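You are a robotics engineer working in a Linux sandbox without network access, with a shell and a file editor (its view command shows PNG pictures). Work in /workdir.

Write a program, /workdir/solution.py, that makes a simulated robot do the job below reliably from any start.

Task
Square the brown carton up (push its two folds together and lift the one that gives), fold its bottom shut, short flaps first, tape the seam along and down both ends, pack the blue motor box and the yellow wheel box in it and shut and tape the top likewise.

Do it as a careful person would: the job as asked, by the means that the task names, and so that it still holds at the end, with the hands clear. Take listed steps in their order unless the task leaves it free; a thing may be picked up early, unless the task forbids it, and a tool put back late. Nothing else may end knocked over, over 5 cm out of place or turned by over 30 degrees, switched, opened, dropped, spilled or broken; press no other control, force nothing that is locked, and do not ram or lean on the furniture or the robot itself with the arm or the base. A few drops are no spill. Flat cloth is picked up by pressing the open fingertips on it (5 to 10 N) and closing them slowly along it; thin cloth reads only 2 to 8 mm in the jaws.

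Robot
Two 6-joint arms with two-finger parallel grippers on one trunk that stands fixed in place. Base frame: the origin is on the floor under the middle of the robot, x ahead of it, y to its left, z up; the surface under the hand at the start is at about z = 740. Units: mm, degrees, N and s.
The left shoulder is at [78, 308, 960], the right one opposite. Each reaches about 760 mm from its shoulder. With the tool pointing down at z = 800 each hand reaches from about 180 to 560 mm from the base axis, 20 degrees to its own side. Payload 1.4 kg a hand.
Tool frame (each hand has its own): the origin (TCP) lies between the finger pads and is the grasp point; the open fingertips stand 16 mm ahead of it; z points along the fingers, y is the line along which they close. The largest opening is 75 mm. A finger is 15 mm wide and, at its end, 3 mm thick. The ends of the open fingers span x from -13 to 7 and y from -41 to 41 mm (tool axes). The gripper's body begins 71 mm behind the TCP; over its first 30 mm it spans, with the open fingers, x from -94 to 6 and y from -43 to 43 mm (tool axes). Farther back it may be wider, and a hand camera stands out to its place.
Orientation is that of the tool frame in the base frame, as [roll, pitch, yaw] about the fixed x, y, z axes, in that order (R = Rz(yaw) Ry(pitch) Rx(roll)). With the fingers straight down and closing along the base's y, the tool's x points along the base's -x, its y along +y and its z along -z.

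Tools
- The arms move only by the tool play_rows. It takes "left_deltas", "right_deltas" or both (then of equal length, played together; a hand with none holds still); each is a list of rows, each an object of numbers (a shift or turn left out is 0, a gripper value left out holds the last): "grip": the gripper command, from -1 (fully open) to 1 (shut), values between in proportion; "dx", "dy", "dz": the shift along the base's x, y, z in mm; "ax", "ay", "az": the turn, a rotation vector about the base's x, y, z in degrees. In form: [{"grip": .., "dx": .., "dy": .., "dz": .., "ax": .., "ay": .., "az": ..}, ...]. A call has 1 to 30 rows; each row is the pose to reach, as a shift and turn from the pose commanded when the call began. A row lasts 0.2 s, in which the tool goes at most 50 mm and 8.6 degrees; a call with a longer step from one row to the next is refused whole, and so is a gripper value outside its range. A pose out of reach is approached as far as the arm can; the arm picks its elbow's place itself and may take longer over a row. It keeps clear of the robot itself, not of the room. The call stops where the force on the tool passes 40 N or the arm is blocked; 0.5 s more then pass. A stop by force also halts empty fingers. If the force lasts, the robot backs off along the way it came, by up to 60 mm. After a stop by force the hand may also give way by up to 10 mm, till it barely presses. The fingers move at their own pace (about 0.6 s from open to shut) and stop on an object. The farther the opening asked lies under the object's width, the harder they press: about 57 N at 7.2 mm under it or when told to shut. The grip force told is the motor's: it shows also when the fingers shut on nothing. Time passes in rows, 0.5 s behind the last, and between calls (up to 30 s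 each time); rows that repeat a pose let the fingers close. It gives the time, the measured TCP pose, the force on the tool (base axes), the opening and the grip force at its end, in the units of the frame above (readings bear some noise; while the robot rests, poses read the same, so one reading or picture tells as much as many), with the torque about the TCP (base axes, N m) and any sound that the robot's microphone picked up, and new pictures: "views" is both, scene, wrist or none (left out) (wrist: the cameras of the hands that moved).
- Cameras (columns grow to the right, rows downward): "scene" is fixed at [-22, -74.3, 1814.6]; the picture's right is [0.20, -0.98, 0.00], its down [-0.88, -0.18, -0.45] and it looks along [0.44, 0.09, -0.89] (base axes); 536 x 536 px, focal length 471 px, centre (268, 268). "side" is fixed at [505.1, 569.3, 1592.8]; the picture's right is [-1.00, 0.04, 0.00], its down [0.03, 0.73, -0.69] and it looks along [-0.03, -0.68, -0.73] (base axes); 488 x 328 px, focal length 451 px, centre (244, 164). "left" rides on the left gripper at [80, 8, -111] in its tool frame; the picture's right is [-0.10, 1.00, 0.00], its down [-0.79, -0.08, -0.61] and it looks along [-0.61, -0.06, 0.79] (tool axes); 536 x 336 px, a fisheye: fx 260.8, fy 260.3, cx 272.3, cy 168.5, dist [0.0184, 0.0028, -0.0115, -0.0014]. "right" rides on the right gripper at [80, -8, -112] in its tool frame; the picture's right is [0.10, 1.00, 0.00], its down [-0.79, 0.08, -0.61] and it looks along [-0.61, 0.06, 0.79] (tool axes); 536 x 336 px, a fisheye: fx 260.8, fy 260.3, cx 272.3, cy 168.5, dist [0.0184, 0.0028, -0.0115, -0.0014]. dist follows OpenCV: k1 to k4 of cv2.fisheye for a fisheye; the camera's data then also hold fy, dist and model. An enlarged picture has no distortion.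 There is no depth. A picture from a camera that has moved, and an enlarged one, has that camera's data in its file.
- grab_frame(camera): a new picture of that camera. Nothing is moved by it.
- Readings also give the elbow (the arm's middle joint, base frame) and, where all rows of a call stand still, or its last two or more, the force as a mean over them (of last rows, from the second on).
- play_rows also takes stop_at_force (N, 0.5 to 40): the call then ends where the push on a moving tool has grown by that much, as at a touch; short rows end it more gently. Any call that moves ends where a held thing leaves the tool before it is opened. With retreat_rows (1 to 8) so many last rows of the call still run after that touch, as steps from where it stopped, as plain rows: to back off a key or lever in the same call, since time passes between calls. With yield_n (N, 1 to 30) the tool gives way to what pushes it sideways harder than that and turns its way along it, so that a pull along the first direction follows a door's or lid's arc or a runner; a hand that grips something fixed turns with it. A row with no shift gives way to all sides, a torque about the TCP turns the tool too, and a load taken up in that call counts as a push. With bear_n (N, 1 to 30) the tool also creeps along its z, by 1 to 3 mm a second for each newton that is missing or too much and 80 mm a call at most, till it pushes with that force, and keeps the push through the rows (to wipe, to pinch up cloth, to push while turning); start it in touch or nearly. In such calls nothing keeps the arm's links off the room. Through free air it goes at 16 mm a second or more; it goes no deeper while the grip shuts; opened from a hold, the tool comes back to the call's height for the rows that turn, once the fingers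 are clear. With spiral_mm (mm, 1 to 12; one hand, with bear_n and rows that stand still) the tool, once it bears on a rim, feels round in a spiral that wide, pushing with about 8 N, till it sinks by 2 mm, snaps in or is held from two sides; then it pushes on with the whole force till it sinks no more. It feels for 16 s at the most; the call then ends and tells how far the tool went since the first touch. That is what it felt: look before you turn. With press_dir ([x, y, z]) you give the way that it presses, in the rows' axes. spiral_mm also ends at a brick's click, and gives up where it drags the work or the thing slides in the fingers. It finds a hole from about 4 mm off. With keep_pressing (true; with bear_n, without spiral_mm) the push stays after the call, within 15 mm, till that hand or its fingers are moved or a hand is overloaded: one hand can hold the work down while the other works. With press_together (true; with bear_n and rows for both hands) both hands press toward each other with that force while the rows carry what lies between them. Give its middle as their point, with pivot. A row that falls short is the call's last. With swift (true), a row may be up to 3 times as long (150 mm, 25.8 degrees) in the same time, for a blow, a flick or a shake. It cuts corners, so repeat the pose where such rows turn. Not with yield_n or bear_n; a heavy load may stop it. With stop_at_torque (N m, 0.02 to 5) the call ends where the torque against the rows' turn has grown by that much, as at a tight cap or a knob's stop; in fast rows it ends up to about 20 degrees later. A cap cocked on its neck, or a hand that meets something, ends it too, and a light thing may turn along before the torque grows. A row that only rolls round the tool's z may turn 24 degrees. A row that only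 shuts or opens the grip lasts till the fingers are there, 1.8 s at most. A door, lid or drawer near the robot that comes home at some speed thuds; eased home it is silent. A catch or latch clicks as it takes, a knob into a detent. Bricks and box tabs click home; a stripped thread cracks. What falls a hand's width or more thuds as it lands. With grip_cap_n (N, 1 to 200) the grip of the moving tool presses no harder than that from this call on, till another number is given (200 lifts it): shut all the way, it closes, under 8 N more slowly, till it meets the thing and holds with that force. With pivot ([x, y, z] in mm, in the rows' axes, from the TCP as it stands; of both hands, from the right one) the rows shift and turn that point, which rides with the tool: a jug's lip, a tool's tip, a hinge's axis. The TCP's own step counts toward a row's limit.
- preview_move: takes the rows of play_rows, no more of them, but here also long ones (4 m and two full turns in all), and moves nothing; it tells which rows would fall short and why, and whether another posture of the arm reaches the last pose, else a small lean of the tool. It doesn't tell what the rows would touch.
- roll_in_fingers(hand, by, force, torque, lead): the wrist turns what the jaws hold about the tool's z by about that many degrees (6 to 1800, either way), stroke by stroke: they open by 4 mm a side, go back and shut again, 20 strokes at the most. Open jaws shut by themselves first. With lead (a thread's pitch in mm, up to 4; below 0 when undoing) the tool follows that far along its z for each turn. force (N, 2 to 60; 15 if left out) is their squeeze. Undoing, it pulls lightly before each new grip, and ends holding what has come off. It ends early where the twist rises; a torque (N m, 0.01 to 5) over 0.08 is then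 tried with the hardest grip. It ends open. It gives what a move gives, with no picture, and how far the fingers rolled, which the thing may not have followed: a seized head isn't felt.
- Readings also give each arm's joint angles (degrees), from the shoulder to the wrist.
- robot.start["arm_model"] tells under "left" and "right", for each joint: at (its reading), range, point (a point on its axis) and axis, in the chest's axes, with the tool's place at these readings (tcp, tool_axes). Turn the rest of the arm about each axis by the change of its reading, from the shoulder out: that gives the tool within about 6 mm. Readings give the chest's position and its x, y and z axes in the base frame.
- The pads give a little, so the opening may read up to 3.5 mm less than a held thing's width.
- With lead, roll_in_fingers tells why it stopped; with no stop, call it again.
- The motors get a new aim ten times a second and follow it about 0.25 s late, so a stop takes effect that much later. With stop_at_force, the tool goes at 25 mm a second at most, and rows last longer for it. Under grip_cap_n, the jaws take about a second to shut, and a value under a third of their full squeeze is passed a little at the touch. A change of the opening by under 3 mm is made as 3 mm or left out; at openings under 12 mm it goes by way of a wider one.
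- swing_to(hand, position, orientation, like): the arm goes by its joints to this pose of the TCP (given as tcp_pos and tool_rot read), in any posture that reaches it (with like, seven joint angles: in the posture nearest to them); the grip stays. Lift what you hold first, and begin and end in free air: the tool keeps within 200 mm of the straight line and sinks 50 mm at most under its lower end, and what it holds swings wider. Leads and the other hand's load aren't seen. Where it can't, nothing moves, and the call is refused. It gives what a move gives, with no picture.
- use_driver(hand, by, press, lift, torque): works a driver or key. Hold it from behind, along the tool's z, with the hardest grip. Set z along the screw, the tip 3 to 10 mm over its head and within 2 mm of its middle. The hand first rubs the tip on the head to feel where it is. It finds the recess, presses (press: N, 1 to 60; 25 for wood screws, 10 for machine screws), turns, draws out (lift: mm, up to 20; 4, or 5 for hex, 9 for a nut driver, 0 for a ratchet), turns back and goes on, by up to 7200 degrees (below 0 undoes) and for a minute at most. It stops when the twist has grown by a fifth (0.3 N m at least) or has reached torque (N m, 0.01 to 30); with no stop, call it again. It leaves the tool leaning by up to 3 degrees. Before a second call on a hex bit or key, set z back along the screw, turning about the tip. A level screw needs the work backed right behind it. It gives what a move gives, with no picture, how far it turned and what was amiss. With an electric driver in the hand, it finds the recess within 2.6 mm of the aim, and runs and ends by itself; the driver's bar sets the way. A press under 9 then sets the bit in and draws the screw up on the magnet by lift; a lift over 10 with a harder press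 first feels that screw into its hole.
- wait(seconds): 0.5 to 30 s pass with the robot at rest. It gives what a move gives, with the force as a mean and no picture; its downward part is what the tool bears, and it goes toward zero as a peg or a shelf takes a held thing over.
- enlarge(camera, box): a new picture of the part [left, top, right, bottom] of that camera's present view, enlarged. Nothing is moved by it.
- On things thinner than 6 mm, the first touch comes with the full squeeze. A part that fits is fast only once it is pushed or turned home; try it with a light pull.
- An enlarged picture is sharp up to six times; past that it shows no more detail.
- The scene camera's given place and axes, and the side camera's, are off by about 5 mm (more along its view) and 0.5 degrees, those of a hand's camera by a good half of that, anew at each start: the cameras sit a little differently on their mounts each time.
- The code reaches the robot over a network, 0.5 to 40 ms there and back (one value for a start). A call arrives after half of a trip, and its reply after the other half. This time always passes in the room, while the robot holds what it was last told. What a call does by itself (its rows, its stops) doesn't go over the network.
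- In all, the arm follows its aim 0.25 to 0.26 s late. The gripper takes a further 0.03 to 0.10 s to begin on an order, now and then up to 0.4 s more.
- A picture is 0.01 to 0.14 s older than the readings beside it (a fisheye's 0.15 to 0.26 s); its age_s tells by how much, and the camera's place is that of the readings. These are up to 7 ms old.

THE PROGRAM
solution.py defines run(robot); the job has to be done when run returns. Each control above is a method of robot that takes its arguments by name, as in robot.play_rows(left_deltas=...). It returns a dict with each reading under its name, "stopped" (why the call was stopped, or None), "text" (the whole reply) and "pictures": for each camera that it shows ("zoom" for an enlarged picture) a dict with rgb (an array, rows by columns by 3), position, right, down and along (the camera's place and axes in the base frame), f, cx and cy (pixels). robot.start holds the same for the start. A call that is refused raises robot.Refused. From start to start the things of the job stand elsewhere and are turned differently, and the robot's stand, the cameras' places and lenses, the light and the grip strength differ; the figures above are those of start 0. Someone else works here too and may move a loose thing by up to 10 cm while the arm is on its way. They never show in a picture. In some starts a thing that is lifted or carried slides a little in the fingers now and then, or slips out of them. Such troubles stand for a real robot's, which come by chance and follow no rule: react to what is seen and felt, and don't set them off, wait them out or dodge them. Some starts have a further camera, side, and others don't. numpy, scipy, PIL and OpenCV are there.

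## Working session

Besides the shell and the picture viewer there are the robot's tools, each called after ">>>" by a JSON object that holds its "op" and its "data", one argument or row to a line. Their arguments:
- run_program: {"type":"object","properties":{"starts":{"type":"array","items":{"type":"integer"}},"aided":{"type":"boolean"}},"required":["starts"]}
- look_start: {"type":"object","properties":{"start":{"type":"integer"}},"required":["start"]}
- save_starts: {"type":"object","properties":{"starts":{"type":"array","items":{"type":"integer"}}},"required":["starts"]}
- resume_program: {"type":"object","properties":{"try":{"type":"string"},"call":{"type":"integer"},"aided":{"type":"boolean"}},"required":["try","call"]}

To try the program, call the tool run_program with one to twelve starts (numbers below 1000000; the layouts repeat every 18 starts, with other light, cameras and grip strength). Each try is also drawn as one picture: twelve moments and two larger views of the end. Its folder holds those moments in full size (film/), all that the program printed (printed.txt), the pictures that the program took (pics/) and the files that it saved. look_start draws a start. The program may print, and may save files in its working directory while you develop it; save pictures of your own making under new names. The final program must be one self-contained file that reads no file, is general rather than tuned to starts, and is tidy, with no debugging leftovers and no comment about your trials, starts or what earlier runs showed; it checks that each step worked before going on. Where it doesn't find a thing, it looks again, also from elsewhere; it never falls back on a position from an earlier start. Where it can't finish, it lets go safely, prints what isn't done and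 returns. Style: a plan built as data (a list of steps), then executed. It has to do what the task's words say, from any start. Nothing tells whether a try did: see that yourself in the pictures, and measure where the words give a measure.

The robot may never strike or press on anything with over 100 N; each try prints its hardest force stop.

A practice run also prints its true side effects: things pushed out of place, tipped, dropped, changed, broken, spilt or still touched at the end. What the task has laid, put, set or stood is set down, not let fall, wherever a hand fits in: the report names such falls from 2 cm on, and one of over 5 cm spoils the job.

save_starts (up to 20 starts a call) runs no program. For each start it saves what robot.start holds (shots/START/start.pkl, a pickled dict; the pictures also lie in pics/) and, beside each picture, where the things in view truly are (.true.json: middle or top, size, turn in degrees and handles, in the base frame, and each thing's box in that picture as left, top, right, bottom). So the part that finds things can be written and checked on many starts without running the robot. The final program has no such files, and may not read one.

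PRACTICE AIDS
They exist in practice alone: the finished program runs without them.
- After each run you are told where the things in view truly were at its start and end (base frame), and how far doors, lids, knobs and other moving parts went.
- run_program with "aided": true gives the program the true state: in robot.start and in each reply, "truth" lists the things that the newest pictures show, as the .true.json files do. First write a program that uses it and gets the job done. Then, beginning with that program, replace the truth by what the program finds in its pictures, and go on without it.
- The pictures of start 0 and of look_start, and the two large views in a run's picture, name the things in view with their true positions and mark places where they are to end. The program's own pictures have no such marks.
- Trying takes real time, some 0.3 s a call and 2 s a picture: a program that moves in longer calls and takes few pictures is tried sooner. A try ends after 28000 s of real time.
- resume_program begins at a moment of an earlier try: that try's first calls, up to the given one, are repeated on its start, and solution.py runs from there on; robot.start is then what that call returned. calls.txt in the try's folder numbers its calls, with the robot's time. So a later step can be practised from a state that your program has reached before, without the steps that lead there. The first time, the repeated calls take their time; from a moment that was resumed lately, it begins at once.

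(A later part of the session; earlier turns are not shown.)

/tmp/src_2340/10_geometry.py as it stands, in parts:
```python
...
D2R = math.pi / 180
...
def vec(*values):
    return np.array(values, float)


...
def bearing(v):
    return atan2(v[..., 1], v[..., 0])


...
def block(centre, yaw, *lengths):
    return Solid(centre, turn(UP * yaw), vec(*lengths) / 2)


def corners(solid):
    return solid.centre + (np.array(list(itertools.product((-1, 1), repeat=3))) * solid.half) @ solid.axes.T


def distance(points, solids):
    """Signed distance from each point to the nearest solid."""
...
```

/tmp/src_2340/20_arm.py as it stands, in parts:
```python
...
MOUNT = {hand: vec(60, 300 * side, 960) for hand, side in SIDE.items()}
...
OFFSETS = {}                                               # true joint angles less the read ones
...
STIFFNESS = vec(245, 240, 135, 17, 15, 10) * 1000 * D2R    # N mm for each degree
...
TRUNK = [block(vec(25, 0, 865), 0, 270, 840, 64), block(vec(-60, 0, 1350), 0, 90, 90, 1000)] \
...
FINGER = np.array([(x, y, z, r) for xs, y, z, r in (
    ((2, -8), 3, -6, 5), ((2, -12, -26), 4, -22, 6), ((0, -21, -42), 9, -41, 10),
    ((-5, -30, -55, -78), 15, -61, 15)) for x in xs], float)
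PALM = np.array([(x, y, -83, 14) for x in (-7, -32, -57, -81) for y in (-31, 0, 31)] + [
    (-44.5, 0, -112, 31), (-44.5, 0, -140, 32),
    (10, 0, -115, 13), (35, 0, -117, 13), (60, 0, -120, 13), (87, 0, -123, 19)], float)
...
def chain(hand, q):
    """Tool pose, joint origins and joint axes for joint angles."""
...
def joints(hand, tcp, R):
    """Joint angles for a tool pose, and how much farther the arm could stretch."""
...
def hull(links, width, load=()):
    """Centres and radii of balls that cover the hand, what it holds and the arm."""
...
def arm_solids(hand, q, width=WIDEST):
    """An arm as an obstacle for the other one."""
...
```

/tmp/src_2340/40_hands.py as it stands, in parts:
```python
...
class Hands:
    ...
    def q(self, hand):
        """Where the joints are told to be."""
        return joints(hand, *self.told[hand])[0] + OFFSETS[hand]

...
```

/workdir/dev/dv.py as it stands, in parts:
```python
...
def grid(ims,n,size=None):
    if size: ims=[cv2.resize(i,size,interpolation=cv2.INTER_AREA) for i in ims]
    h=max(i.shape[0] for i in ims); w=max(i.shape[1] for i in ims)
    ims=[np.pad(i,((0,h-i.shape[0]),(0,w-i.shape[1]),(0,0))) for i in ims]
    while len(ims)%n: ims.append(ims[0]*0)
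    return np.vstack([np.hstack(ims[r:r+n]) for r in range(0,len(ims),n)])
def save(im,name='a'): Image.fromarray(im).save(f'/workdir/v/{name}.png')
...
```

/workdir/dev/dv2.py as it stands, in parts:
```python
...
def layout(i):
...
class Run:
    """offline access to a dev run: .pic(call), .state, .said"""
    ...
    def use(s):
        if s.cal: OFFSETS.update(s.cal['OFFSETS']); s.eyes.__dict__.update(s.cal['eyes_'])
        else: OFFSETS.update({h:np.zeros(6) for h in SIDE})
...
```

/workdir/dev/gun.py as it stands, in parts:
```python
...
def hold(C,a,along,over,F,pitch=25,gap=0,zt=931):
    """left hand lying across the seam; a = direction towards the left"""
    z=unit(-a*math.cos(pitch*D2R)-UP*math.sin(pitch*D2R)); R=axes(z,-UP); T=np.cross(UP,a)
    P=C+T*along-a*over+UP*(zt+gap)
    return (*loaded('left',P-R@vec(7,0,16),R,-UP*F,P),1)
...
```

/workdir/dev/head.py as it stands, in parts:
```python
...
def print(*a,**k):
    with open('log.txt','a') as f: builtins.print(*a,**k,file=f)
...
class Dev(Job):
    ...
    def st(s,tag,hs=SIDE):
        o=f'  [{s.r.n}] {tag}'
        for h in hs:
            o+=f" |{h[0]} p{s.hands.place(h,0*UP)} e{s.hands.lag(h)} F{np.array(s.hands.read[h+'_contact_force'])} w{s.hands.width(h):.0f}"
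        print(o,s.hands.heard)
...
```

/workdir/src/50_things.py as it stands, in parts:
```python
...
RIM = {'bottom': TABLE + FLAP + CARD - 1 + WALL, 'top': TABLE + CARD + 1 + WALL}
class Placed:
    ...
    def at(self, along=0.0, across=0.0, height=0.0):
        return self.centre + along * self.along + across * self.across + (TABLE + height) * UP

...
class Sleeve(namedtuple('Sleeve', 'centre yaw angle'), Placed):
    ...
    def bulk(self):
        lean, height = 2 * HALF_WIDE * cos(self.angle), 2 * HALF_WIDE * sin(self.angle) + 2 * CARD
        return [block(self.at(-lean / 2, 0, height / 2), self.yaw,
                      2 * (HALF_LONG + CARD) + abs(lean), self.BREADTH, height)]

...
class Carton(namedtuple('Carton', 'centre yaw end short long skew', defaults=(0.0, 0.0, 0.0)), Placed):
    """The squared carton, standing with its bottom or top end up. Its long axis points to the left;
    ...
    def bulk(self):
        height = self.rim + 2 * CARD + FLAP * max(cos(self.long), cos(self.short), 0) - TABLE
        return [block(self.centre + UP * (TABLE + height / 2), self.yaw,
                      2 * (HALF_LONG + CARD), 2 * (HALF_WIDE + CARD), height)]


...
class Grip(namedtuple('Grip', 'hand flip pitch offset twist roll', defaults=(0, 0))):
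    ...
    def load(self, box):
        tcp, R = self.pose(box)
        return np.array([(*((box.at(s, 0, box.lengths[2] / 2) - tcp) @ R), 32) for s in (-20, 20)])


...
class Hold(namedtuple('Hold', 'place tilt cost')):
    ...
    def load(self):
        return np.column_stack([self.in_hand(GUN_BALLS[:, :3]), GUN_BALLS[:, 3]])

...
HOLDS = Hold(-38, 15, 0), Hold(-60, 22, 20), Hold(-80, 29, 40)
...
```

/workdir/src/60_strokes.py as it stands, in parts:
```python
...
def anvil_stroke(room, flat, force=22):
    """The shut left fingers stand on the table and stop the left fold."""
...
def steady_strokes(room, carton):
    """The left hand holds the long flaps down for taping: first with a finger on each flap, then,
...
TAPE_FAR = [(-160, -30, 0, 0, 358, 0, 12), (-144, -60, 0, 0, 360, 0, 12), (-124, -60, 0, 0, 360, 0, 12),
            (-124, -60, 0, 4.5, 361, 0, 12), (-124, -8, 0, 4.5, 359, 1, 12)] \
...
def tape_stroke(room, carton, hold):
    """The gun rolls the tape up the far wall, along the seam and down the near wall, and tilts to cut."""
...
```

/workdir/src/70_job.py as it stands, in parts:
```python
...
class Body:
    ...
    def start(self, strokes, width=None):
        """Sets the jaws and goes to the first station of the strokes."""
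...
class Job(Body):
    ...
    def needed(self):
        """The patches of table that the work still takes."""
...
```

View /workdir/v/a.png

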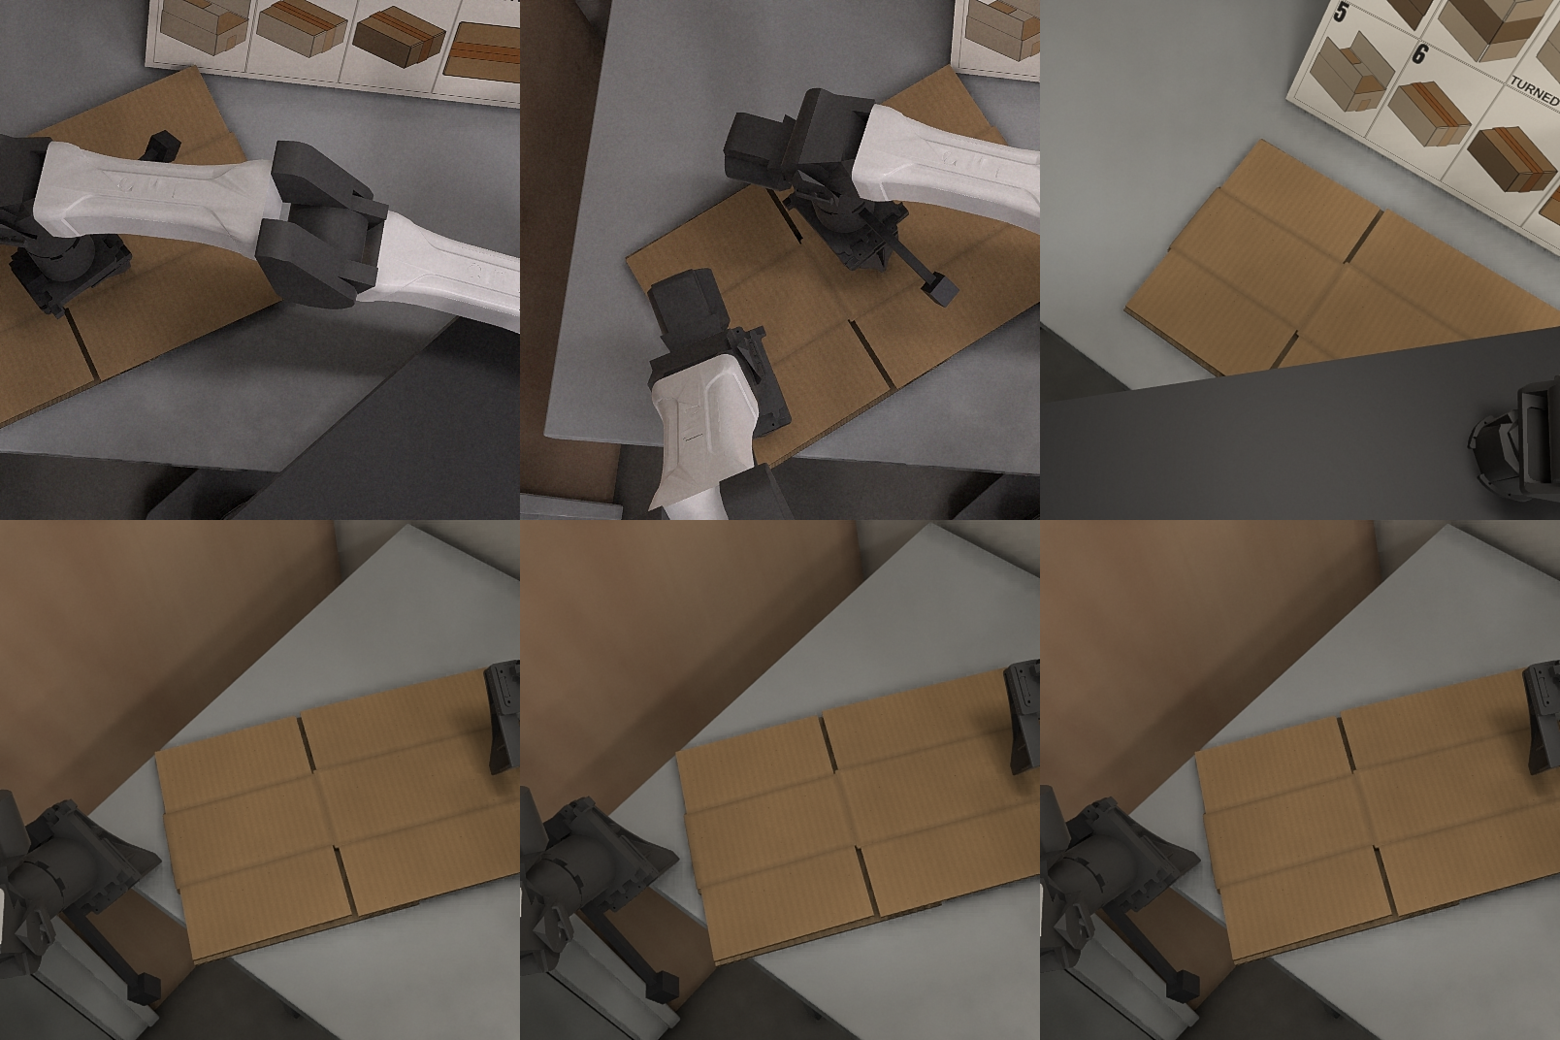

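```bash
cd /workdir; cat > /tmp/a.py <<'E'
exec(open('/workdir/dev/dv2.py').read())
ims=[np.array(Image.open(f).convert('RGB').resize((520,520))) for f in ['runs/068_start21/x10.png','runs/068_start21/x11.png','runs/068_start21/x12.png']]
R=Run('068_start21'); 
print([ (n,R.shots[n][0]) for n in R.shots if n>485])
print(sorted(glob.glob('runs/068_start21/film/*')))
save(grid(ims,3))
np.set_printoptions(precision=2)
for run in ('068_start32','068_start18','068_start21','068_start20'):
    R=Run(run); st=[e for n,e in R.states if e['step']==5][0]; R.use()
    room=TRUNK+st['bench'].bulk(); s=anvil_stroke(room,st['carton'])
    L=chain('left',s.q[2]); J=np.cross(L.axes,s.at[2]-L.origins); C=(J.T/STIFFNESS*D2R)@J; K=np.linalg.inv(C)
    print(run,s.q[2],'tool z',L.R[:,2],'K eig',np.linalg.eigvalsh(K),'Kz',K[2], 'cmd off',L.tcp+L.R@s.point-s.at[2], {h:np.round(v,1) for h,v in OFFSETS.items()})
E
python3 /tmp/a.py; grep -m1 miss runs/068_start32/log.txt; grep -h "table |" runs/06[78]*/log.txt | cut -c1-150 | awk '{$1="";print}' | head -40
```

```text
[(486, 'right'), (489, 'right'), (492, 'right'), (500, 'right')]
['runs/068_start21/film/00_0s.png', 'runs/068_start21/film/01_84s.png', 'runs/068_start21/film/02_194s.png', 'runs/068_start21/film/03_307s.png', 'runs/068_start21/film/04_456s.png', 'runs/068_start21/film/05_522s.png', 'runs/068_start21/film/06_584s.png', 'runs/068_start21/film/07_667s.png', 'runs/068_start21/film/08_738s.png', 'runs/068_start21/film/09_803s.png', 'runs/068_start21/film/10_838s.png', 'runs/068_start21/film/11_956s.png']
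068_start32 [ -2.48  39.81 142.91 -47.38  71.74  28.72] tool z [ 0.68 -0.28 -0.68] K eig [0.18 0.34 4.55] Kz [-1.86  1.1   2.23] cmd off [-26.56   5.53 -25.72] {'left': array([ 1. ,  0.6, -0.2,  2.8,  1.8, -4.1]), 'right': array([ 0.1,  0.1, -0.2,  3.1,  0.1, -2.5])}
068_start18 [20.74 65.54 65.56 34.57 59.64  4.34] tool z [ 0.02 -0.55 -0.84] K eig [0.23 0.33 1.21] Kz [-0.14  0.45  0.77] cmd off [ -7.18  14.55 -21.55] {'left': array([ 0.2,  0.7,  0. , -0.1, -0. ,  0.3]), 'right': array([-0.2,  0.1, -0.1,  0.1,  0.1,  0. ])}
068_start21 [ -5.25  45.13 110.65  34.44  59.05  -5.89] tool z [-0.1  -0.53 -0.84] K eig [0.25 0.37 1.84] Kz [0.13 0.72 1.24] cmd off [  5.26  11.51 -14.57] {'left': array([ 0.8,  0.1,  0.1, -1.3,  1.3,  1.7]), 'right': array([-0.4, -0. ,  0.2, -0.5,  0.5,  1.5])}
068_start20 [  1.44  48.07 119.29 -31.63  72.31  29.85] tool z [ 0.66 -0.32 -0.68] K eig [0.16 0.32 4.04] Kz [-1.65  0.94  1.77] cmd off [-28.99   7.34 -31.45] {'left': array([ 0.7, -0. ,  0.5, -3.3, -0.9, -3.8]), 'right': array([-0.3, -0.1, -0.2, -0.8,  1.3, -0.7])}
   miss 0.33 [-16.8, 2.7, 6.3, -0.1, 0.3, -0.5] [1.0, 0.6, -0.2, 2.8, 1.8, -4.1] [0.1, 0.1, -0.2, 3.1, 0.1, -2.5]
 table |l p[494. 24. 748.] e[ 2. -5. 15.] F[ 2. 4. 15.] w0 |r p[ 344. -374. 768.] e[-0. 1. 6.] F[ 0. -3. 14.] w75
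 table |l p[504. -91. 746.] e[ 7. -10. 23.] F[ 4. 6. 16.] w0 |r p[ 303. -464. 771.] e[-2. 0. 7.] F[ 2. -2. 15.] w74
 table |l p[347. 253. 752.] e[-3. -5. 13.] F[ 2. 8. 19.] w0 |r p[ 384. -169. 769.] e[-0. 1. 6.] F[ 0. -2. 13.] w75
 table |l p[327. 188. 751.] e[-2. -3. 11.] F[ 2. 7. 18.] w0 |r p[ 359. -236. 767.] e[-2. 1. 6.] F[-1. 0. 9.] w74
 table |l p[335. 186. 751.] e[-2. -3. 11.] F[ 1. 6. 18.] w0 |r p[ 354. -239. 767.] e[-1. 0. 4.] F[ 4. 0. 10.] w74
 table |l p[336. 201. 750.] e[ 1. -4. 8.] F[ 2. 6. 19.] w0 |r p[ 356. -221. 767.] e[-1. 1. 4.] F[ 2. -1. 9.] w74
 table |l p[476. 104. 748.] e[ 0. -4. 11.] F[-5. 4. 12.] w0 |r p[ 380. -309. 770.] e[0. 2. 8.] F[ 5. -3. 15.] w74
 table |l p[529. -33. 746.] e[ 6. -8. 20.] F[-3. 8. 16.] w0 |r p[ 376. -429. 770.] e[-0. 1. 7.] F[ 3. -1. 12.] w75
 table |l p[440. 228. 748.] e[-0. -3. 10.] F[ 1. 4. 11.] w0 |r p[ 466. -197. 767.] e[1. 0. 3.] F[3. 0. 4.] w75
 table |l p[412. 254. 750.] e[-1. -2. 10.] F[-1. 5. 15.] w0 |r p[ 444. -171. 766.] e[0. 1. 2.] F[2. 0. 4.] w75
 table |l p[361. 228. 751.] e[-1. -4. 10.] F[ 2. 8. 14.] w0 |r p[ 413. -194. 768.] e[0. 1. 4.] F[-3. -0. 6.] w75
 table |l p[481. 104. 744.] e[-1. -3. 8.] F[-2. 2. 8.] w0 |r p[ 381. -311. 767.] e[1. 0. 4.] F[ 5. -1. 6.] w75
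 table |l p[477. 96. 744.] e[-1. -2. 8.] F[-4. 3. 9.] w0 |r p[ 393. -322. 767.] e[-0. 1. 4.] F[-2. 0. 6.] w75
 table |l p[470. 107. 744.] e[-0. -2. 7.] F[-3. 2. 8.] w0 |r p[ 382. -311. 767.] e[0. 1. 4.] F[-3. 0. 8.] w75
 table |l p[526. 89. 747.] e[ 2. -4. 14.] F[-2. 5. 14.] w0 |r p[ 428. -326. 768.] e[-0. 0. 6.] F[ 3. -2. 8.] w75
 table |l p[338. 219. 750.] e[-1. -2. 5.] F[ 1. 5. 14.] w0 |r p[ 402. -203. 767.] e[0. 1. 4.] F[6. 0. 8.] w74
 table |l p[481. 44. 748.] e[ 0. -4. 13.] F[-1. 3. 14.] w0 |r p[ 352. -363. 768.] e[-1. 1. 6.] F[ 4. -2. 10.] w75
 table |l p[498. -30. 747.] e[ 3. -7. 17.] F[ 2. 3. 15.] w0 |r p[ 344. -426. 769.] e[-1. 1. 7.] F[ 4. -5. 15.] w74
 table |l p[517. 215. 725.] e[ 1. -2. 3.] F[-1. -0. 2.] w0 |r p[ 560. -204. 765.] e[ 4. 1. 12.] F[-10. -2. 21.] w75
 table |l p[342. 240. 751.] e[-2. -4. 11.] F[ 3. 8. 19.] w0 |r p[ 382. -183. 768.] e[-0. 1. 4.] F[3. 0. 8.] w75
 table |l p[322. 191. 751.] e[-2. -4. 12.] F[ 2. 8. 19.] w0 |r p[ 363. -231. 768.] e[-1. 1. 6.] F[ 1. -1. 12.] w74
 table |l p[526. -33. 746.] e[ 5. -8. 20.] F[-4. 7. 16.] w0 |r p[ 378. -431. 769.] e[-0. 0. 7.] F[ 0. 0. 12.] w74
 table |l p[444. 230. 750.] e[-0. -3. 12.] F[-2. 4. 14.] w0 |r p[ 472. -195. 768.] e[1. 0. 5.] F[4. 0. 7.] w75
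 table |l p[464. 107. 747.] e[ 3. -4. 13.] F[-3. 6. 14.] w0 |r p[ 385. -313. 768.] e[-0. 0. 5.] F[-1. -0. 11.] w75
 table |l p[486. 108. 744.] e[ 1. -3. 8.] F[-4. 3. 7.] w0 |r p[ 384. -306. 767.] e[-0. 1. 5.] F[ 0. -0. 13.] w74
 table |l p[517. 79. 748.] e[ 2. -5. 14.] F[ 3. 4. 14.] w0 |r p[ 407. -331. 769.] e[0. 1. 6.] F[ 3. -0. 10.] w74
```

View /workdir/v/a.png

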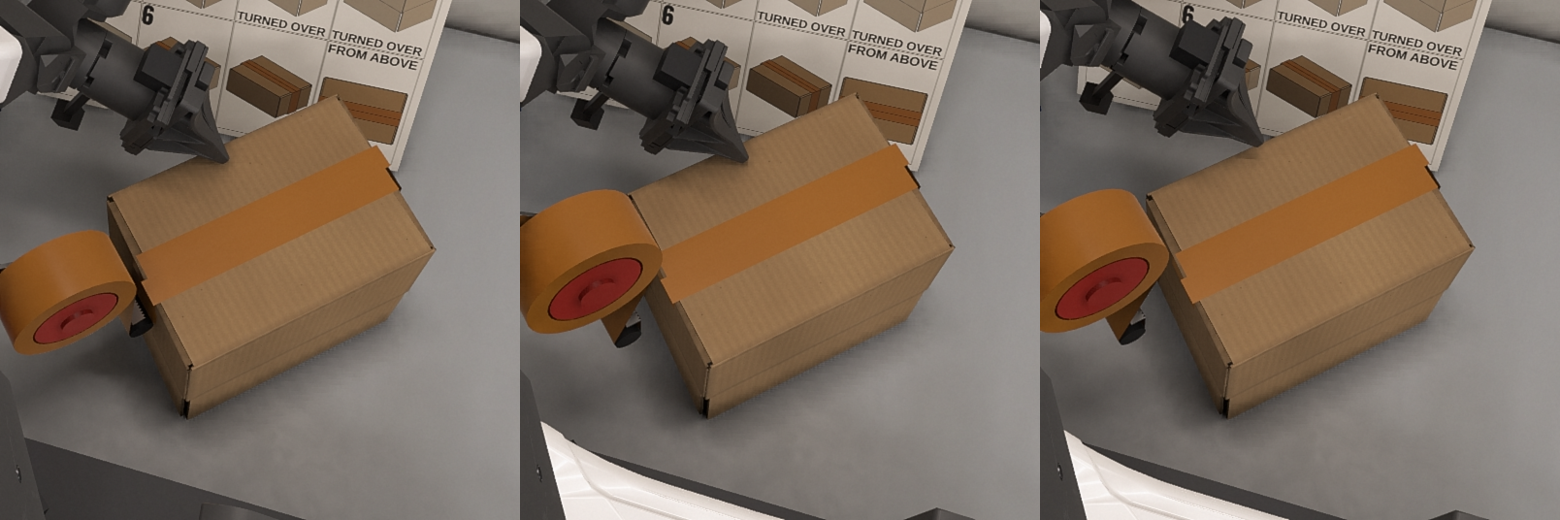

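View /workdir/runs/068_start21/film/10_838s.png

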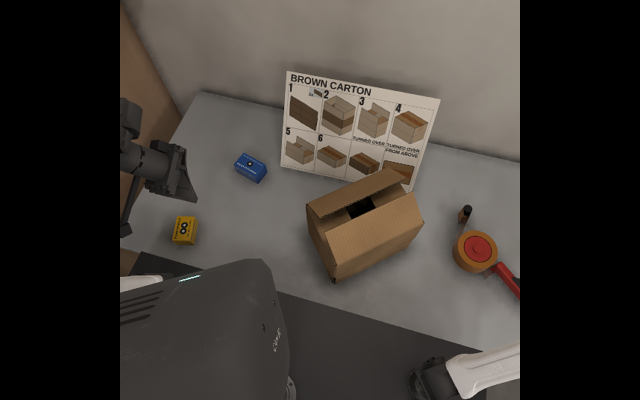

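```bash
cd /workdir; cat dev/places.py; cat dev/dry2.py | head -80; cat dev/dryall.sh dev/mk2.sh
```

```text
# caches work/opening per layout -> /tmp/places.pkl ; draws top views
exec(open('/workdir/dev/dv2.py').read())
def survey(i):
    bench,flat,gun,boxes=layout(i)
    class R: start=start(i)
    j=Job(R); j.bench=bench; j.pictures=[None]
    j.withdraw=lambda *a:None; j.look=lambda *a:[]; j.log=lambda *a:None
    j.find=lambda name,th,p:{'carton':flat,'tape gun':gun,**boxes}[name]
    globals().update(find_board=lambda p:(bench.board,1),find_bench=lambda p,b:bench)
    t=time.time(); j.survey(); j.need=j.needed(); print(i,'%.0f s'%(time.time()-t),j.work,j.tape_yaw,j.hold,j.opening,{k:{g.hand for g,_ in v} for k,v in j.packings.items()},flush=True)
    return {k:v for k,v in j.__dict__.items() if k in('bench','carton','gun','boxes','work','tape_yaw','hold','opening','packings','need','rest')}
def top(P,extra=()):
    im=np.full((400,560,3),255,np.uint8); px=lambda p:np.stack([280-p[...,1]*0.3,360-p[...,0]*0.3],-1)
    def poly(solids,col):
        for s in solids: cv2.polylines(im,[cv2.convexHull(px(corners(s)).astype(np.int32))],True,col,1,cv2.LINE_AA)
    b=P['bench']; poly([block(b.at(),b.yaw,1200,600,1)],(0,0,0)); poly(b.board.bulk(),(120,120,120)); poly(TRUNK,(0,0,0))
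    poly(P['need'],(255,210,210)); poly(P['carton'].bulk(),(160,100,0)); poly(P['opening'].bulk(),(0,160,0)); poly(P['gun'].bulk(),(255,0,0))
    poly(Carton(P['work'],P['tape_yaw'],'top').bulk(),(200,0,200))
    for x in [*P['boxes'].values(),*extra]: poly(x.bulk(),(0,0,255) if x.paint=='blue' else (200,170,0))
    for h in SIDE:
        for r in(480,700): cv2.circle(im,tuple(px(MOUNT[h]).astype(int)),int(r*0.3),(170,220,220),1)
    return im
if __name__=='__main__':
    for i in eval(sys.argv[1]): pickle.dump(survey(i),open(f'/tmp/pl{i}.pkl','wb'))
import sys,pickle,os,time
exec(open('/workdir/dev/dv2.py').read())
src=open('/workdir/solution.py').read(); os.chdir('/tmp'); exec(src); import builtins; print=builtins.print
class Mock:
    def __init__(s,i):
        s.start=pickle.load(open(f'/workdir/shots/{i}/start.pkl','rb')); s.st={k:v for k,v in s.start.items() if k!='pictures'}
    def play_rows(s,**kw):
        n=0
        for h in SIDE:
            if h+'_deltas' in kw:
                r=kw[h+'_deltas'][-1]; n=len(kw[h+'_deltas'])
                s.st[h+'_tcp_pos']=np.array(s.st[h+'_tcp_pos'])+[r[k] for k in('dx','dy','dz')]
                s.st[h+'_tool_rot']=Rotation.from_matrix(turn([r[k] for k in('ax','ay','az')])@Rotation.from_euler('xyz',s.st[h+'_tool_rot'],degrees=True).as_matrix()).as_euler('xyz',degrees=True)
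                if 'grip' in r: s.st[h+'_width']={25:50,200:23}.get(kw.get('grip_cap_n'),37.5*(1-r['grip']))
        s.st['t']+=0.2*n+0.5
        return {**s.st,'stopped':None,'text':''}
    def wait(s,seconds): s.st['t']+=seconds; return {**s.st,'stopped':None,'text':''}
class Dry(Dev):
    def find_table(s):
        s.L=layout(I); s.bench=s.L[0]; s.hands.follow({h:REST[h] for h in SIDE},35)
    def calibrate(s): s.pictures=[None]
    def look(s,*n): return [None]*len(n)
    def find(s,name,th,p): return {'carton':s.L[1],'tape gun':s.L[2],**s.L[3]}[name]
    def spot(s,name,th,h): return th
    def inspect(s,*o): s.withdraw(); return s.carton
    def peek(s,*a,**k): pass
    def st(s,*a,**k): pass
    def said(s,*a,**k): pass
    def log(s,*a):
        if VERB or a[0] in('route','W','hop','pack','nudge','shove_strokes','carry_strokes','packer') or a[0]=='margins' and min(m for m,c in a[1].values())<3: print('   ',k,*a)
Eyes.look=lambda s,*n:[None]*len(n)
find_board=lambda p:(layout(I)[0].board,1); find_bench=lambda p,b:layout(I)[0]
locate=lambda p,th,**k:Match(th,1,1,1); views_of=lambda *a,**k:[]; flap_angles=lambda *a:np.zeros((2,2))+90; tape_contrast=lambda *a:np.ones(2)
print0=print
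_lag=Hands.lag; Hands.lag=lambda s,h:vec(-11*cos(DRY.carton.yaw),-11*sin(DRY.carton.yaw),4.5) if sys._getframe(1).f_code.co_name=='break_open' else vec(0,0,4.5)
VERB=len(sys.argv)>2
for I in eval(sys.argv[1] if len(sys.argv)>1 else '[9]'):
    print('=== start',I); t=time.time(); DRY=Dry(Mock(I))
    for k,(title,f,*a) in enumerate(PLAN):
        if VERB: print(k,title,round(DRY.hands.read['t']))
        try: getattr(DRY,f.__name__)(*a)
        except Trouble as e: print('  TROUBLE',k,title,e,traceback.format_exc().split('\n')[-8:-2:2] if VERB else ''); break
    print('dry %.0f s, robot %.0f s'%(time.time()-t,DRY.hands.read['t']))
#!/bin/bash
cd /workdir; bash dev/mk2.sh 17
python3 dev/dry2.py "${1:-[0,1,2,3,4,5,6,7,8]}" > /tmp/d1.txt 2>&1 &
python3 dev/dry2.py "${2:-[9,10,11,12,13,14,15,16,17]}" > /tmp/d2.txt 2>&1; wait
cat /tmp/d1.txt /tmp/d2.txt | sed 's/ motor box//; s/ wheel box//; s/  */ /g' | tr '\n' ';' | sed 's/=== /\n/g' | cut -c1-900
#!/bin/bash
# mk2.sh EXP [RUN CALL]: solution.py = src/*.py + dev/head.py + dev/EXP.py
cd /workdir
python3 - <<Q > /tmp/cams.py
import pickle,json,glob,os
state=None; call=int('0$3'); cams={}
if '$2':
    d=glob.glob('runs/$2*')[0]; i=int(d.split('start')[1])
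    state=[e for e in json.load(open(d+'/state.json')) if e[0]==call][-1][1]
    for c in ('scene','side'):
        for f in sorted(glob.glob(d+f'/pics/*{c}.json'))[:1]+glob.glob(f'shots/{i}/pics/*{c}.json')[:1]:
            cams.setdefault(c,json.load(open(f)))
print('CAMS={')
for c,p in cams.items():
    print(repr(c),':dict(',','.join(f"{k}=np.array({p[k]})" for k in ('position','right','down','along')),f",f={p['f']},cx={p['cx']},cy={p['cy']},hw={(int(2*p['cy']),int(2*p['cx']))}),")
print('}')
print('BASE=',call); print('STATE=',state)
Q
cat src/*.py /tmp/cams.py dev/head.py > solution.py
if [ -f dev/$1.py ]; then cat dev/$1.py >> solution.py; else echo "def run(robot): Dev(robot).steps($1)" >> solution.py; fi
```

```bash
cd /workdir; cat > dev/places.py <<'E'
# caches work/opening per layout -> /tmp/pl*.pkl ; 'draw' draws top views
exec(open('/workdir/dev/dv2.py').read())
def survey(i):
    bench,flat,gun,boxes=layout(i)
    class R: start=start(i)
    j=Job(R); j.bench=bench; j.pictures=[None]
    j.withdraw=lambda *a:None; j.look=lambda *a:[]; j.log=lambda *a:None; j.said=j.log
    j.find=lambda name,th,p:{'carton':flat,'tape gun':gun,**boxes}[name]
    globals().update(find_board=lambda p:(bench.board,1),find_bench=lambda p,b:bench)
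    t=time.time(); j.survey(); j.need=j.needed(); print(i,'%.0f s'%(time.time()-t),j.work[:2],round(j.tape_yaw),j.hold[0],j.opening.centre[:2],round(j.opening.yaw),flush=True)
    return {k:v for k,v in j.__dict__.items() if k in('bench','carton','gun','boxes','work','tape_yaw','hold','opening','packings','need','rest','upright','packer')}
def top(P,extra=(),i=''):
    k=0.36
    im=np.full((330,400,3),255,np.uint8); px=lambda p:np.stack([170-p[...,1]*k,310-p[...,0]*k],-1)
    def poly(solids,col):
        for s in solids: cv2.polylines(im,[cv2.convexHull(px(corners(s)).astype(np.int32))],True,col,1,cv2.LINE_AA)
    b=P['bench']; poly([block(b.at(),b.yaw,1200,600,1)],(0,0,0)); poly(b.board.bulk(),(120,120,120)); poly(TRUNK,(0,0,0))
    poly([s for e in extra for s in e.bulk()],(180,230,180)); poly(P['carton'].bulk(),(160,100,0)); poly(P['opening'].bulk(),(0,160,0)); poly(P['gun'].bulk(),(255,0,0))
    poly(Carton(P['work'],P['tape_yaw'],'top').bulk(),(200,0,200))
    for x in P['boxes'].values(): poly(x.bulk(),(0,0,255) if x.paint=='blue' else (200,170,0))
    cv2.putText(im,str(i),(5,20),0,0.7,(0,0,0),2)
    return im
if __name__=='__main__':
    for i in eval(sys.argv[1]): pickle.dump(survey(i),open(f'/tmp/pl{i}.pkl','wb'))
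E
(python3 dev/places.py 'range(0,9)' & python3 dev/places.py 'range(9,18)'; wait) | sort -n
cat > /tmp/a.py <<'E'
__name__='x'; exec(open('/workdir/dev/places.py').read())
P=[pickle.load(open(f'/tmp/pl{i}.pkl','rb')) for i in range(18)]
save(grid([top(p,i=i) for i,p in enumerate(P)],5))
for i,p in enumerate(P):
    room=TRUNK+p['bench'].bulk(); o=''
    for end in RIM:
        c=Carton(p['work'],p['tape_yaw'],end,90,90); t=tape_stroke(room,c,p['hold']); a,b=steady_strokes(room,c)
        cl=[]
        for k,q in enumerate(t.q):
            lq,w=(a.q[3],75) if k<len(TAPE_FAR) else (b.q[2],0)
            ce,ra=hull(chain('right',q),22,p['hold'].load); cl.append((distance(ce,arm_solids('left',lq,w))-ra).min())
        ce,ra=hull(chain('right',t.q[-1]),22,p['hold'].load)
        o+=f" {end} far {min(cl[:len(TAPE_FAR)]):.0f} near {np.round(cl[len(TAPE_FAR):]).astype(int)} up {(distance(ce,arm_solids('left',b.q[-1],0))-ra).min():.0f}"
    print(i,o)
E
python3 /tmp/a.py
```

```text
0 46 s [468. -52.] 132 -38 [453. -37.] 77
1 40 s [ 504. -100.] 138 -38 [ 459. -130.] 72
2 47 s [468. -40.] 133 -38 [438. -10.] 79
3 41 s [396. -88.] 131 -80 [351.  92.] 101
4 33 s [ 336. -196.] 119 -80 [336.  44.] 92
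5 46 s [468. -52.] 132 -38 [438. -52.] 75
6 36 s [ 504. -136.] 136 -38 [ 474. -166.] 69
7 57 s [456. -52.] 131 -38 [426.  83.] 96
8 47 s [468. -52.] 132 -38 [423. -67.] 78
9 54 s [456. -52.] 131 -38 [411.  98.] 97
10 45 s [456. -16.] 134 -38 [441. 104.] 94
11 43 s [468. -16.] 142 -38 [483. 134.] 92
12 46 s [456. -16.] 134 -38 [441. 104.] 94
13 52 s [432. -64.] 129 -38 [387.  86.] 96
14 48 s [456. -40.] 132 -38 [411.  50.] 93
15 45 s [468. -52.] 132 -38 [438. -37.] 77
16 40 s [ 468. -112.] 135 -38 [483. -67.] 74
17 52 s [432. -64.] 129 -38 [357.  86.] 100
0  bottom far 34 near [ 10   1  -9 -25 -24  -9  22   9   8  23  -4 -10   0] up -6 top far 30 near [ 10   2  -5 -18   5  21  53  24   6  21  22   8 -10] up -8
1  bottom far 36 near [15 42 34 24 23 24 39 32  9 24 38 33 36] up 39 top far 34 near [14 42 34 24 32 41 49 29  5 21 37 32 33] up 35
2  bottom far 33 near [ 10   0 -11 -27 -23  -8  22   8   8  22  -5 -12  -1] up -7 top far 29 near [ 10   2  -8 -21   2  18  49  27   7  20  24   5 -12] up -9
3  bottom far 32 near [ 9 22 16  3  6 11 10 30  7 27 24 19 20] up 22 top far 30 near [ 8 23 15  2  5 11 21 28  4 25 24 17 18] up 20
4  bottom far 38 near [ 6 32 27 16 18 21 26 22  4 23 34 29 34] up 32 top far 36 near [ 5 32 28 17 20 26 29 20  1 22 40 31 29] up 31
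5  bottom far 34 near [ 10   1  -9 -25 -24  -9  22   9   8  23  -4 -10   0] up -6 top far 30 near [ 10   2  -5 -18   5  21  53  24   6  21  22   8 -10] up -8
6  bottom far 39 near [13 41 38 28 27 28 33 29  8 21 40 37 38] up 44 top far 35 near [12 39 37 27 28 33 46 26  3 18 39 35 35] up 38
7  bottom far 34 near [ 10  -1 -11 -27 -23  -8  22   8   8  22  -5 -12  -1] up -8 top far 29 near [ 10   2  -8 -21   2  19  49  29   7  20  25   6 -12] up -10
8  bottom far 34 near [ 10   1  -9 -25 -24  -9  22   9   8  23  -4 -10   0] up -6 top far 30 near [ 10   2  -5 -18   5  21  53  24   6  21  22   8 -10] up -8
9  bottom far 34 near [ 10  -1 -11 -27 -23  -8  22   8   8  22  -5 -12  -1] up -8 top far 29 near [ 10   2  -8 -21   2  19  49  29   7  20  25   6 -12] up -10
10  bottom far 32 near [ 10  -6 -17 -33 -28 -13  15   3   9  17 -10 -18 -13] up -13 top far 26 near [  8   5 -11 -23  -2  14  40  32   8  18  21   3 -18] up -16
11  bottom far 31 near [10 27 19  6  6  9 24 32  8 26 23 18 20] up 21 top far 24 near [ 8 36 22  6 12 25 52 32  7 25 43 27 18] up 20
12  bottom far 32 near [ 10  -6 -17 -33 -28 -13  15   3   9  17 -10 -18 -13] up -13 top far 26 near [  8   5 -11 -23  -2  14  40  32   8  18  21   3 -18] up -16
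13  bottom far 34 near [ 10  -2 -13 -29 -25 -10  20   6  10  20  -7 -14  -6] up -10 top far 29 near [ 10   3 -11 -24   0  17  45  33  10  19  23   4 -14] up -12
14  bottom far 33 near [  9  -3 -13 -29 -25 -10  19   6   8  20  -7 -14  -5] up -10 top far 28 near [  8   3  -8 -20   2  19  46  30   5  18  25   7 -15] up -12
15  bottom far 34 near [ 10   1  -9 -25 -24  -9  22   9   8  23  -4 -10   0] up -6 top far 30 near [ 10   2  -5 -18   5  21  53  24   6  21  22   8 -10] up -8
16  bottom far 36 near [13 39 32 21 20 21 46 32  9 25 35 31 36] up 34 top far 33 near [13 39 31 21 32 44 52 30  6 23 38 32 30] up 32
17  bottom far 34 near [ 10  -2 -13 -29 -25 -10  20   6  10  20  -7 -14  -6] up -10 top far 29 near [ 10   3 -11 -24   0  17  45  33  10  19  23   4 -14] up -12
```

View /workdir/v/a.png

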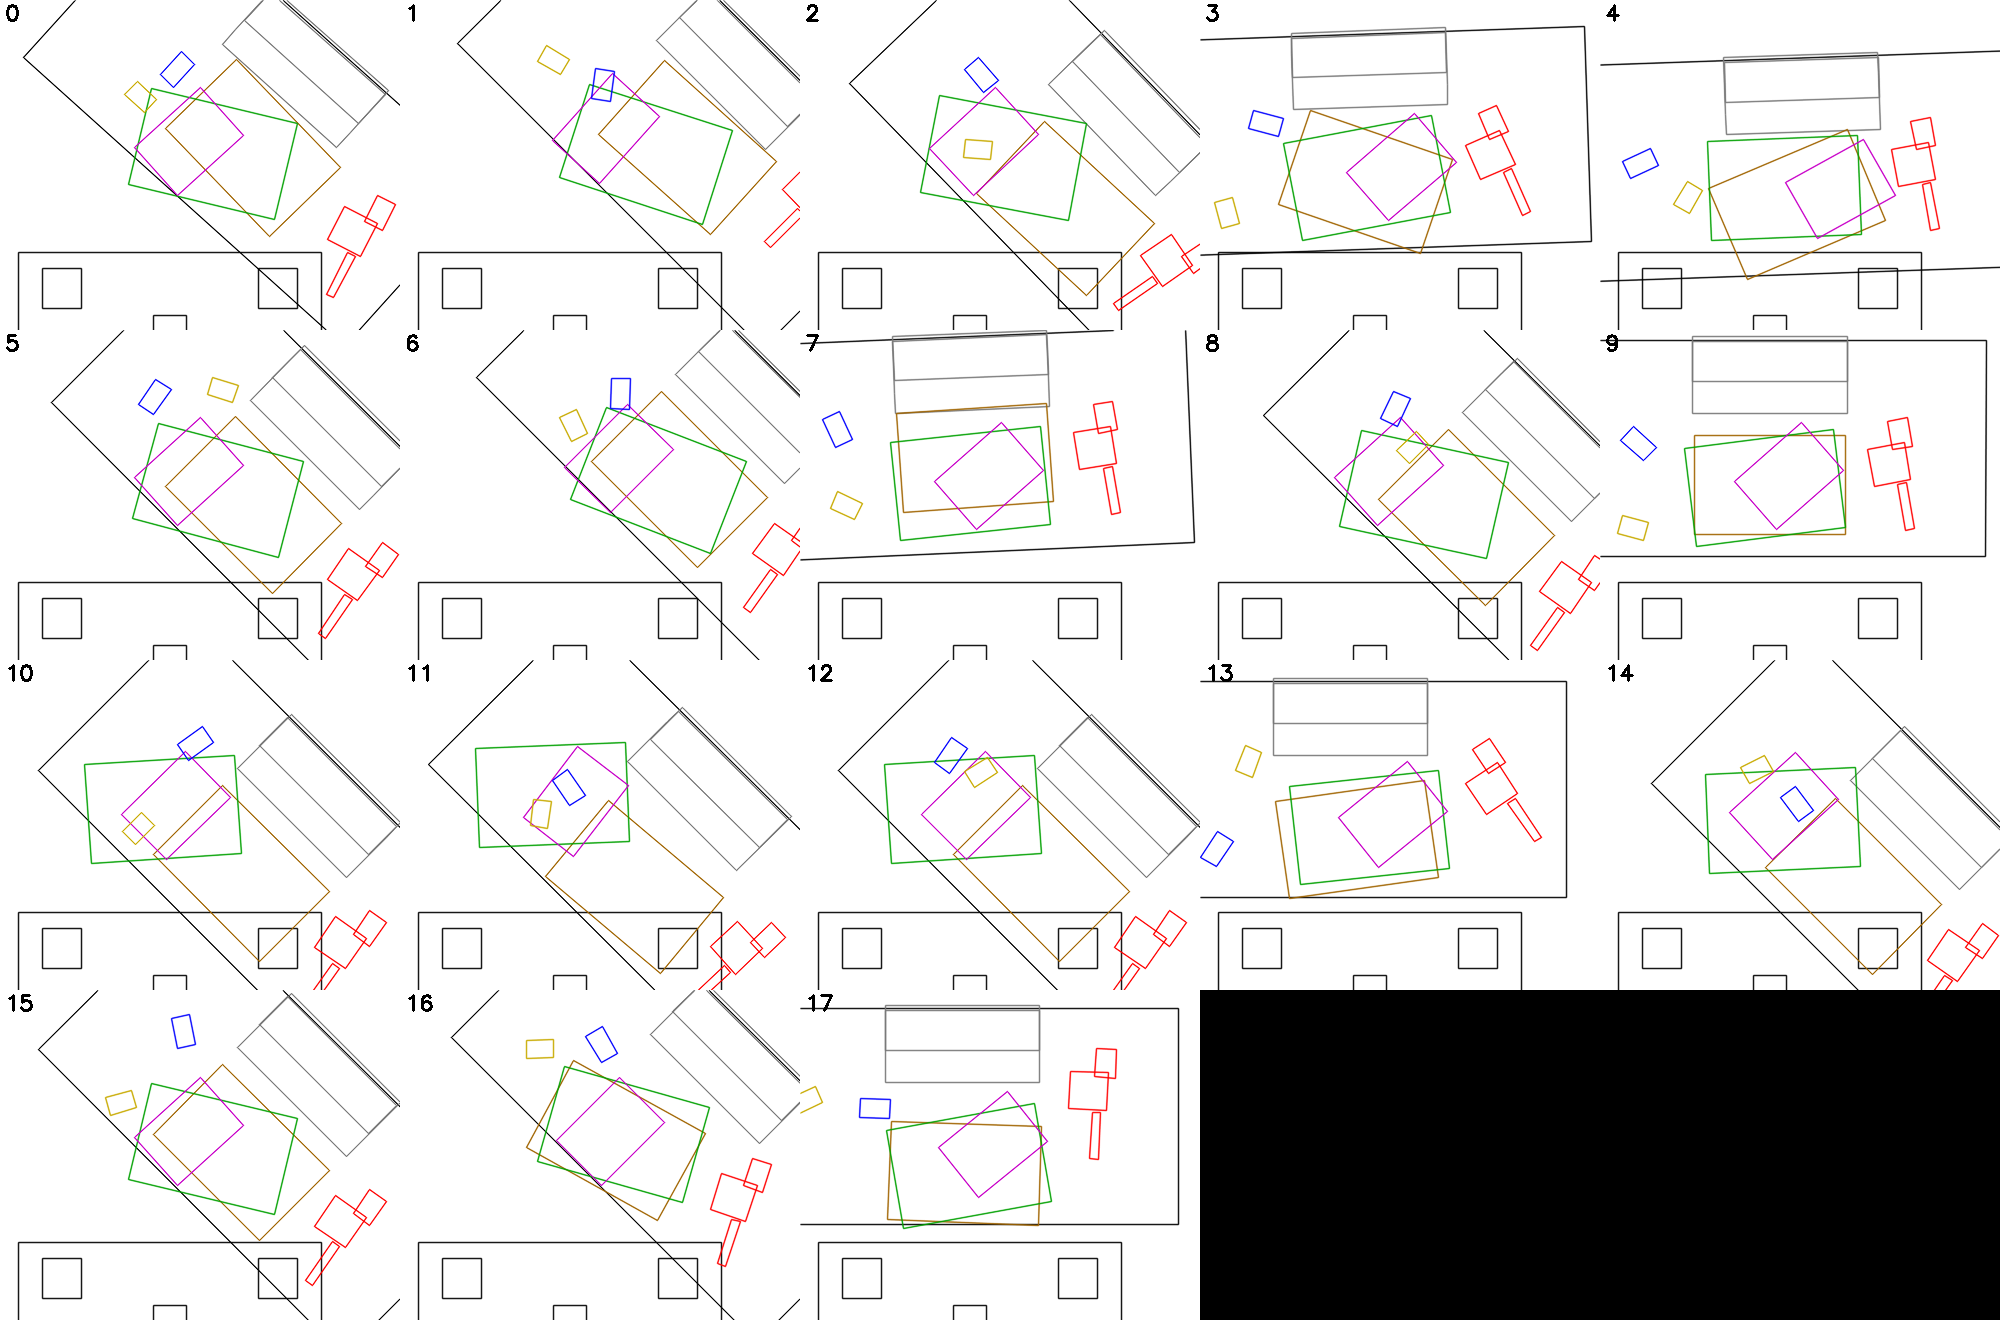

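```bash
cd /workdir; cat > /tmp/a.py <<'E'
exec(open('/workdir/dev/dv2.py').read())
R=Run('068_start21'); st=[e for n,e in R.states if e['step']==9][0]; R.use()
room=TRUNK+st['bench'].bulk(); c=st['carton']._replace(long=90); hold=st['hold']
t=tape_stroke(room,c,hold); a,b=steady_strokes(room,c)
def cl(qr,ql,load=()):
    ce,ra=hull(chain('right',qr),22,load); S=arm_solids('left',ql,0)
    D=np.array([distance(ce,[s])-ra for s in S]); k,j=np.unravel_index(D.argmin(),D.shape); return round(D.min()),int(k),int(j)
print(len(FINGER)*2,len(PALM))
for k in range(-9,0): print(k,chain('right',t.q[k]).tcp,cl(t.q[k],b.q[2]),cl(t.q[k],b.q[2],hold.load))
for u in (0,.5,1):
    ql=b.q[3]*(1-u)+b.q[4]*u; print(u,chain('left',ql).tcp,chain('left',ql).origins[2],cl(t.q[-1],ql),cl(t.q[-1],ql,hold.load))
q=joints('right',vec(204,123,1143),chain('right',t.q[-1]).R)[0]; print(cl(q,ql),cl(q,ql,hold.load), chain('right',q).R)
print(np.round(chain('right',q).tcp+hold.load[:,:3]@chain('right',q).R.T))
for W in ((468,-52),(456,-16),(432,-64),(396,-88),(336,-196),(468,-90),(444,-90)):
  w=vec(*W,0)
  for hold in HOLDS[:1] if W[0]>400 else HOLDS[2:]:
    o=''
    for skew in (-7,0,5,10,15):
        yaw=bearing(MOUNT['left']-w)+skew; ms=[]; cs=[]
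        for end in RIM:
            c=Carton(w,yaw,end,90,90); t=tape_stroke(TRUNK,c,hold); a,b=steady_strokes(TRUNK,c); ms.append(round(t.margin)); cs.append(min(cl(q,b.q[2],hold.load)[0] for q in t.q[14:18]+0*t.q[:4]))
        o+=f' | {skew}: m{ms} c{cs} L{round(min(a.margin,b.margin))}'
    print(W,hold[0],o)
E
python3 /tmp/a.py
```

```text
24 18
-9 [ 201.7  133.4 1077.6] (11, 4, 11) (11, 4, 11)
-8 [ 206.6  120.4 1079.8] (15, 4, 11) (15, 4, 11)
-7 [ 204.7  122.6 1030.4] (14, 4, 11) (14, 4, 11)
-6 [ 247.3   72.  1076.1] (45, 5, 11) (28, 1, 45)
-5 [ 282.2   35.5 1094.1] (66, 5, 11) (6, 1, 45)
-4 [ 256.8   75.6 1088.3] (49, 5, 11) (25, 1, 45)
-3 [ 226.1  107.8 1070.4] (28, 4, 11) (28, 4, 11)
-2 [ 215.5  119.9 1081.4] (23, 4, 11) (22, 5, 42)
-1 [ 215.4  119.1 1159.8] (24, 4, 11) (23, 5, 42)
0 [440.  -24.1 944.1] [ 191.3  234.8 1191.7] (24, 4, 11) (23, 4, 42)
0.5 [437.9 -20.9 974. ] [ 182.7  239.8 1196.8] (25, 4, 11) (24, 5, 42)
1 [ 433.3  -16.6 1004.1] [ 173.8  244.7 1201.5] (26, 4, 11) (25, 5, 42)
(27, 4, 11) (26, 5, 42) [[-0.  -0.5  0.9]
 [-0.7  0.6  0.4]
 [-0.7 -0.6 -0.4]]
[[ 180.  149. 1189.]
 [ 194.  134. 1163.]
 [ 207.  119. 1137.]
 [ 263.   53. 1067.]
 [ 268.   49. 1004.]
 [ 290.   52.  948.]
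 [ 263.   29.  947.]]
(468, -52) -38  | -7: m[35, 25] c[-25, -18] L26 | 0: m[39, 7] c[12, 12] L30 | 5: m[34, 0] c[38, 40] L33 | 10: m[22, -9] c[43, 40] L38 | 15: m[10, -11] c[43, 40] L42
(456, -16) -38  | -7: m[35, 9] c[-33, -23] L26 | 0: m[40, -6] c[4, 3] L29 | 5: m[35, -11] c[30, 30] L32 | 10: m[23, -11] c[42, 40] L37 | 15: m[11, -12] c[44, 41] L41
(432, -64) -38  | -7: m[28, 5] c[-29, -24] L25 | 0: m[33, -11] c[7, 7] L30 | 5: m[36, -12] c[34, 34] L33 | 10: m[32, -14] c[43, 40] L37 | 15: m[28, -14] c[44, 41] L41
(396, -88) -80  | -7: m[7, -2] c[-36, -41] L26 | 0: m[14, 9] c[3, 2] L29 | 5: m[-2, -2] c[30, 30] L33 | 10: m[-16, -16] c[43, 41] L37 | 15: m[-32, -32] c[43, 41] L42
(336, -196) -80  | -7: m[-6, 6] c[-25, -26] L27 | 0: m[7, 9] c[16, 17] L31 | 5: m[-14, -14] c[42, 38] L35 | 10: m[-40, -40] c[42, 40] L34 | 15: m[-59, -59] c[43, 40] L24
(468, -90) -38  | -7: m[34, 25] c[-19, -20] L27 | 0: m[37, 14] c[16, 18] L31 | 5: m[33, 4] c[43, 41] L34 | 10: m[27, -4] c[42, 41] L38 | 15: m[15, -11] c[44, 41] L43
(444, -90) -38  | -7: m[30, 17] c[-23, -19] L26 | 0: m[34, 0] c[14, 15] L30 | 5: m[34, -11] c[40, 40] L34 | 10: m[30, -11] c[44, 40] L38 | 15: m[25, -12] c[43, 40] L43
```

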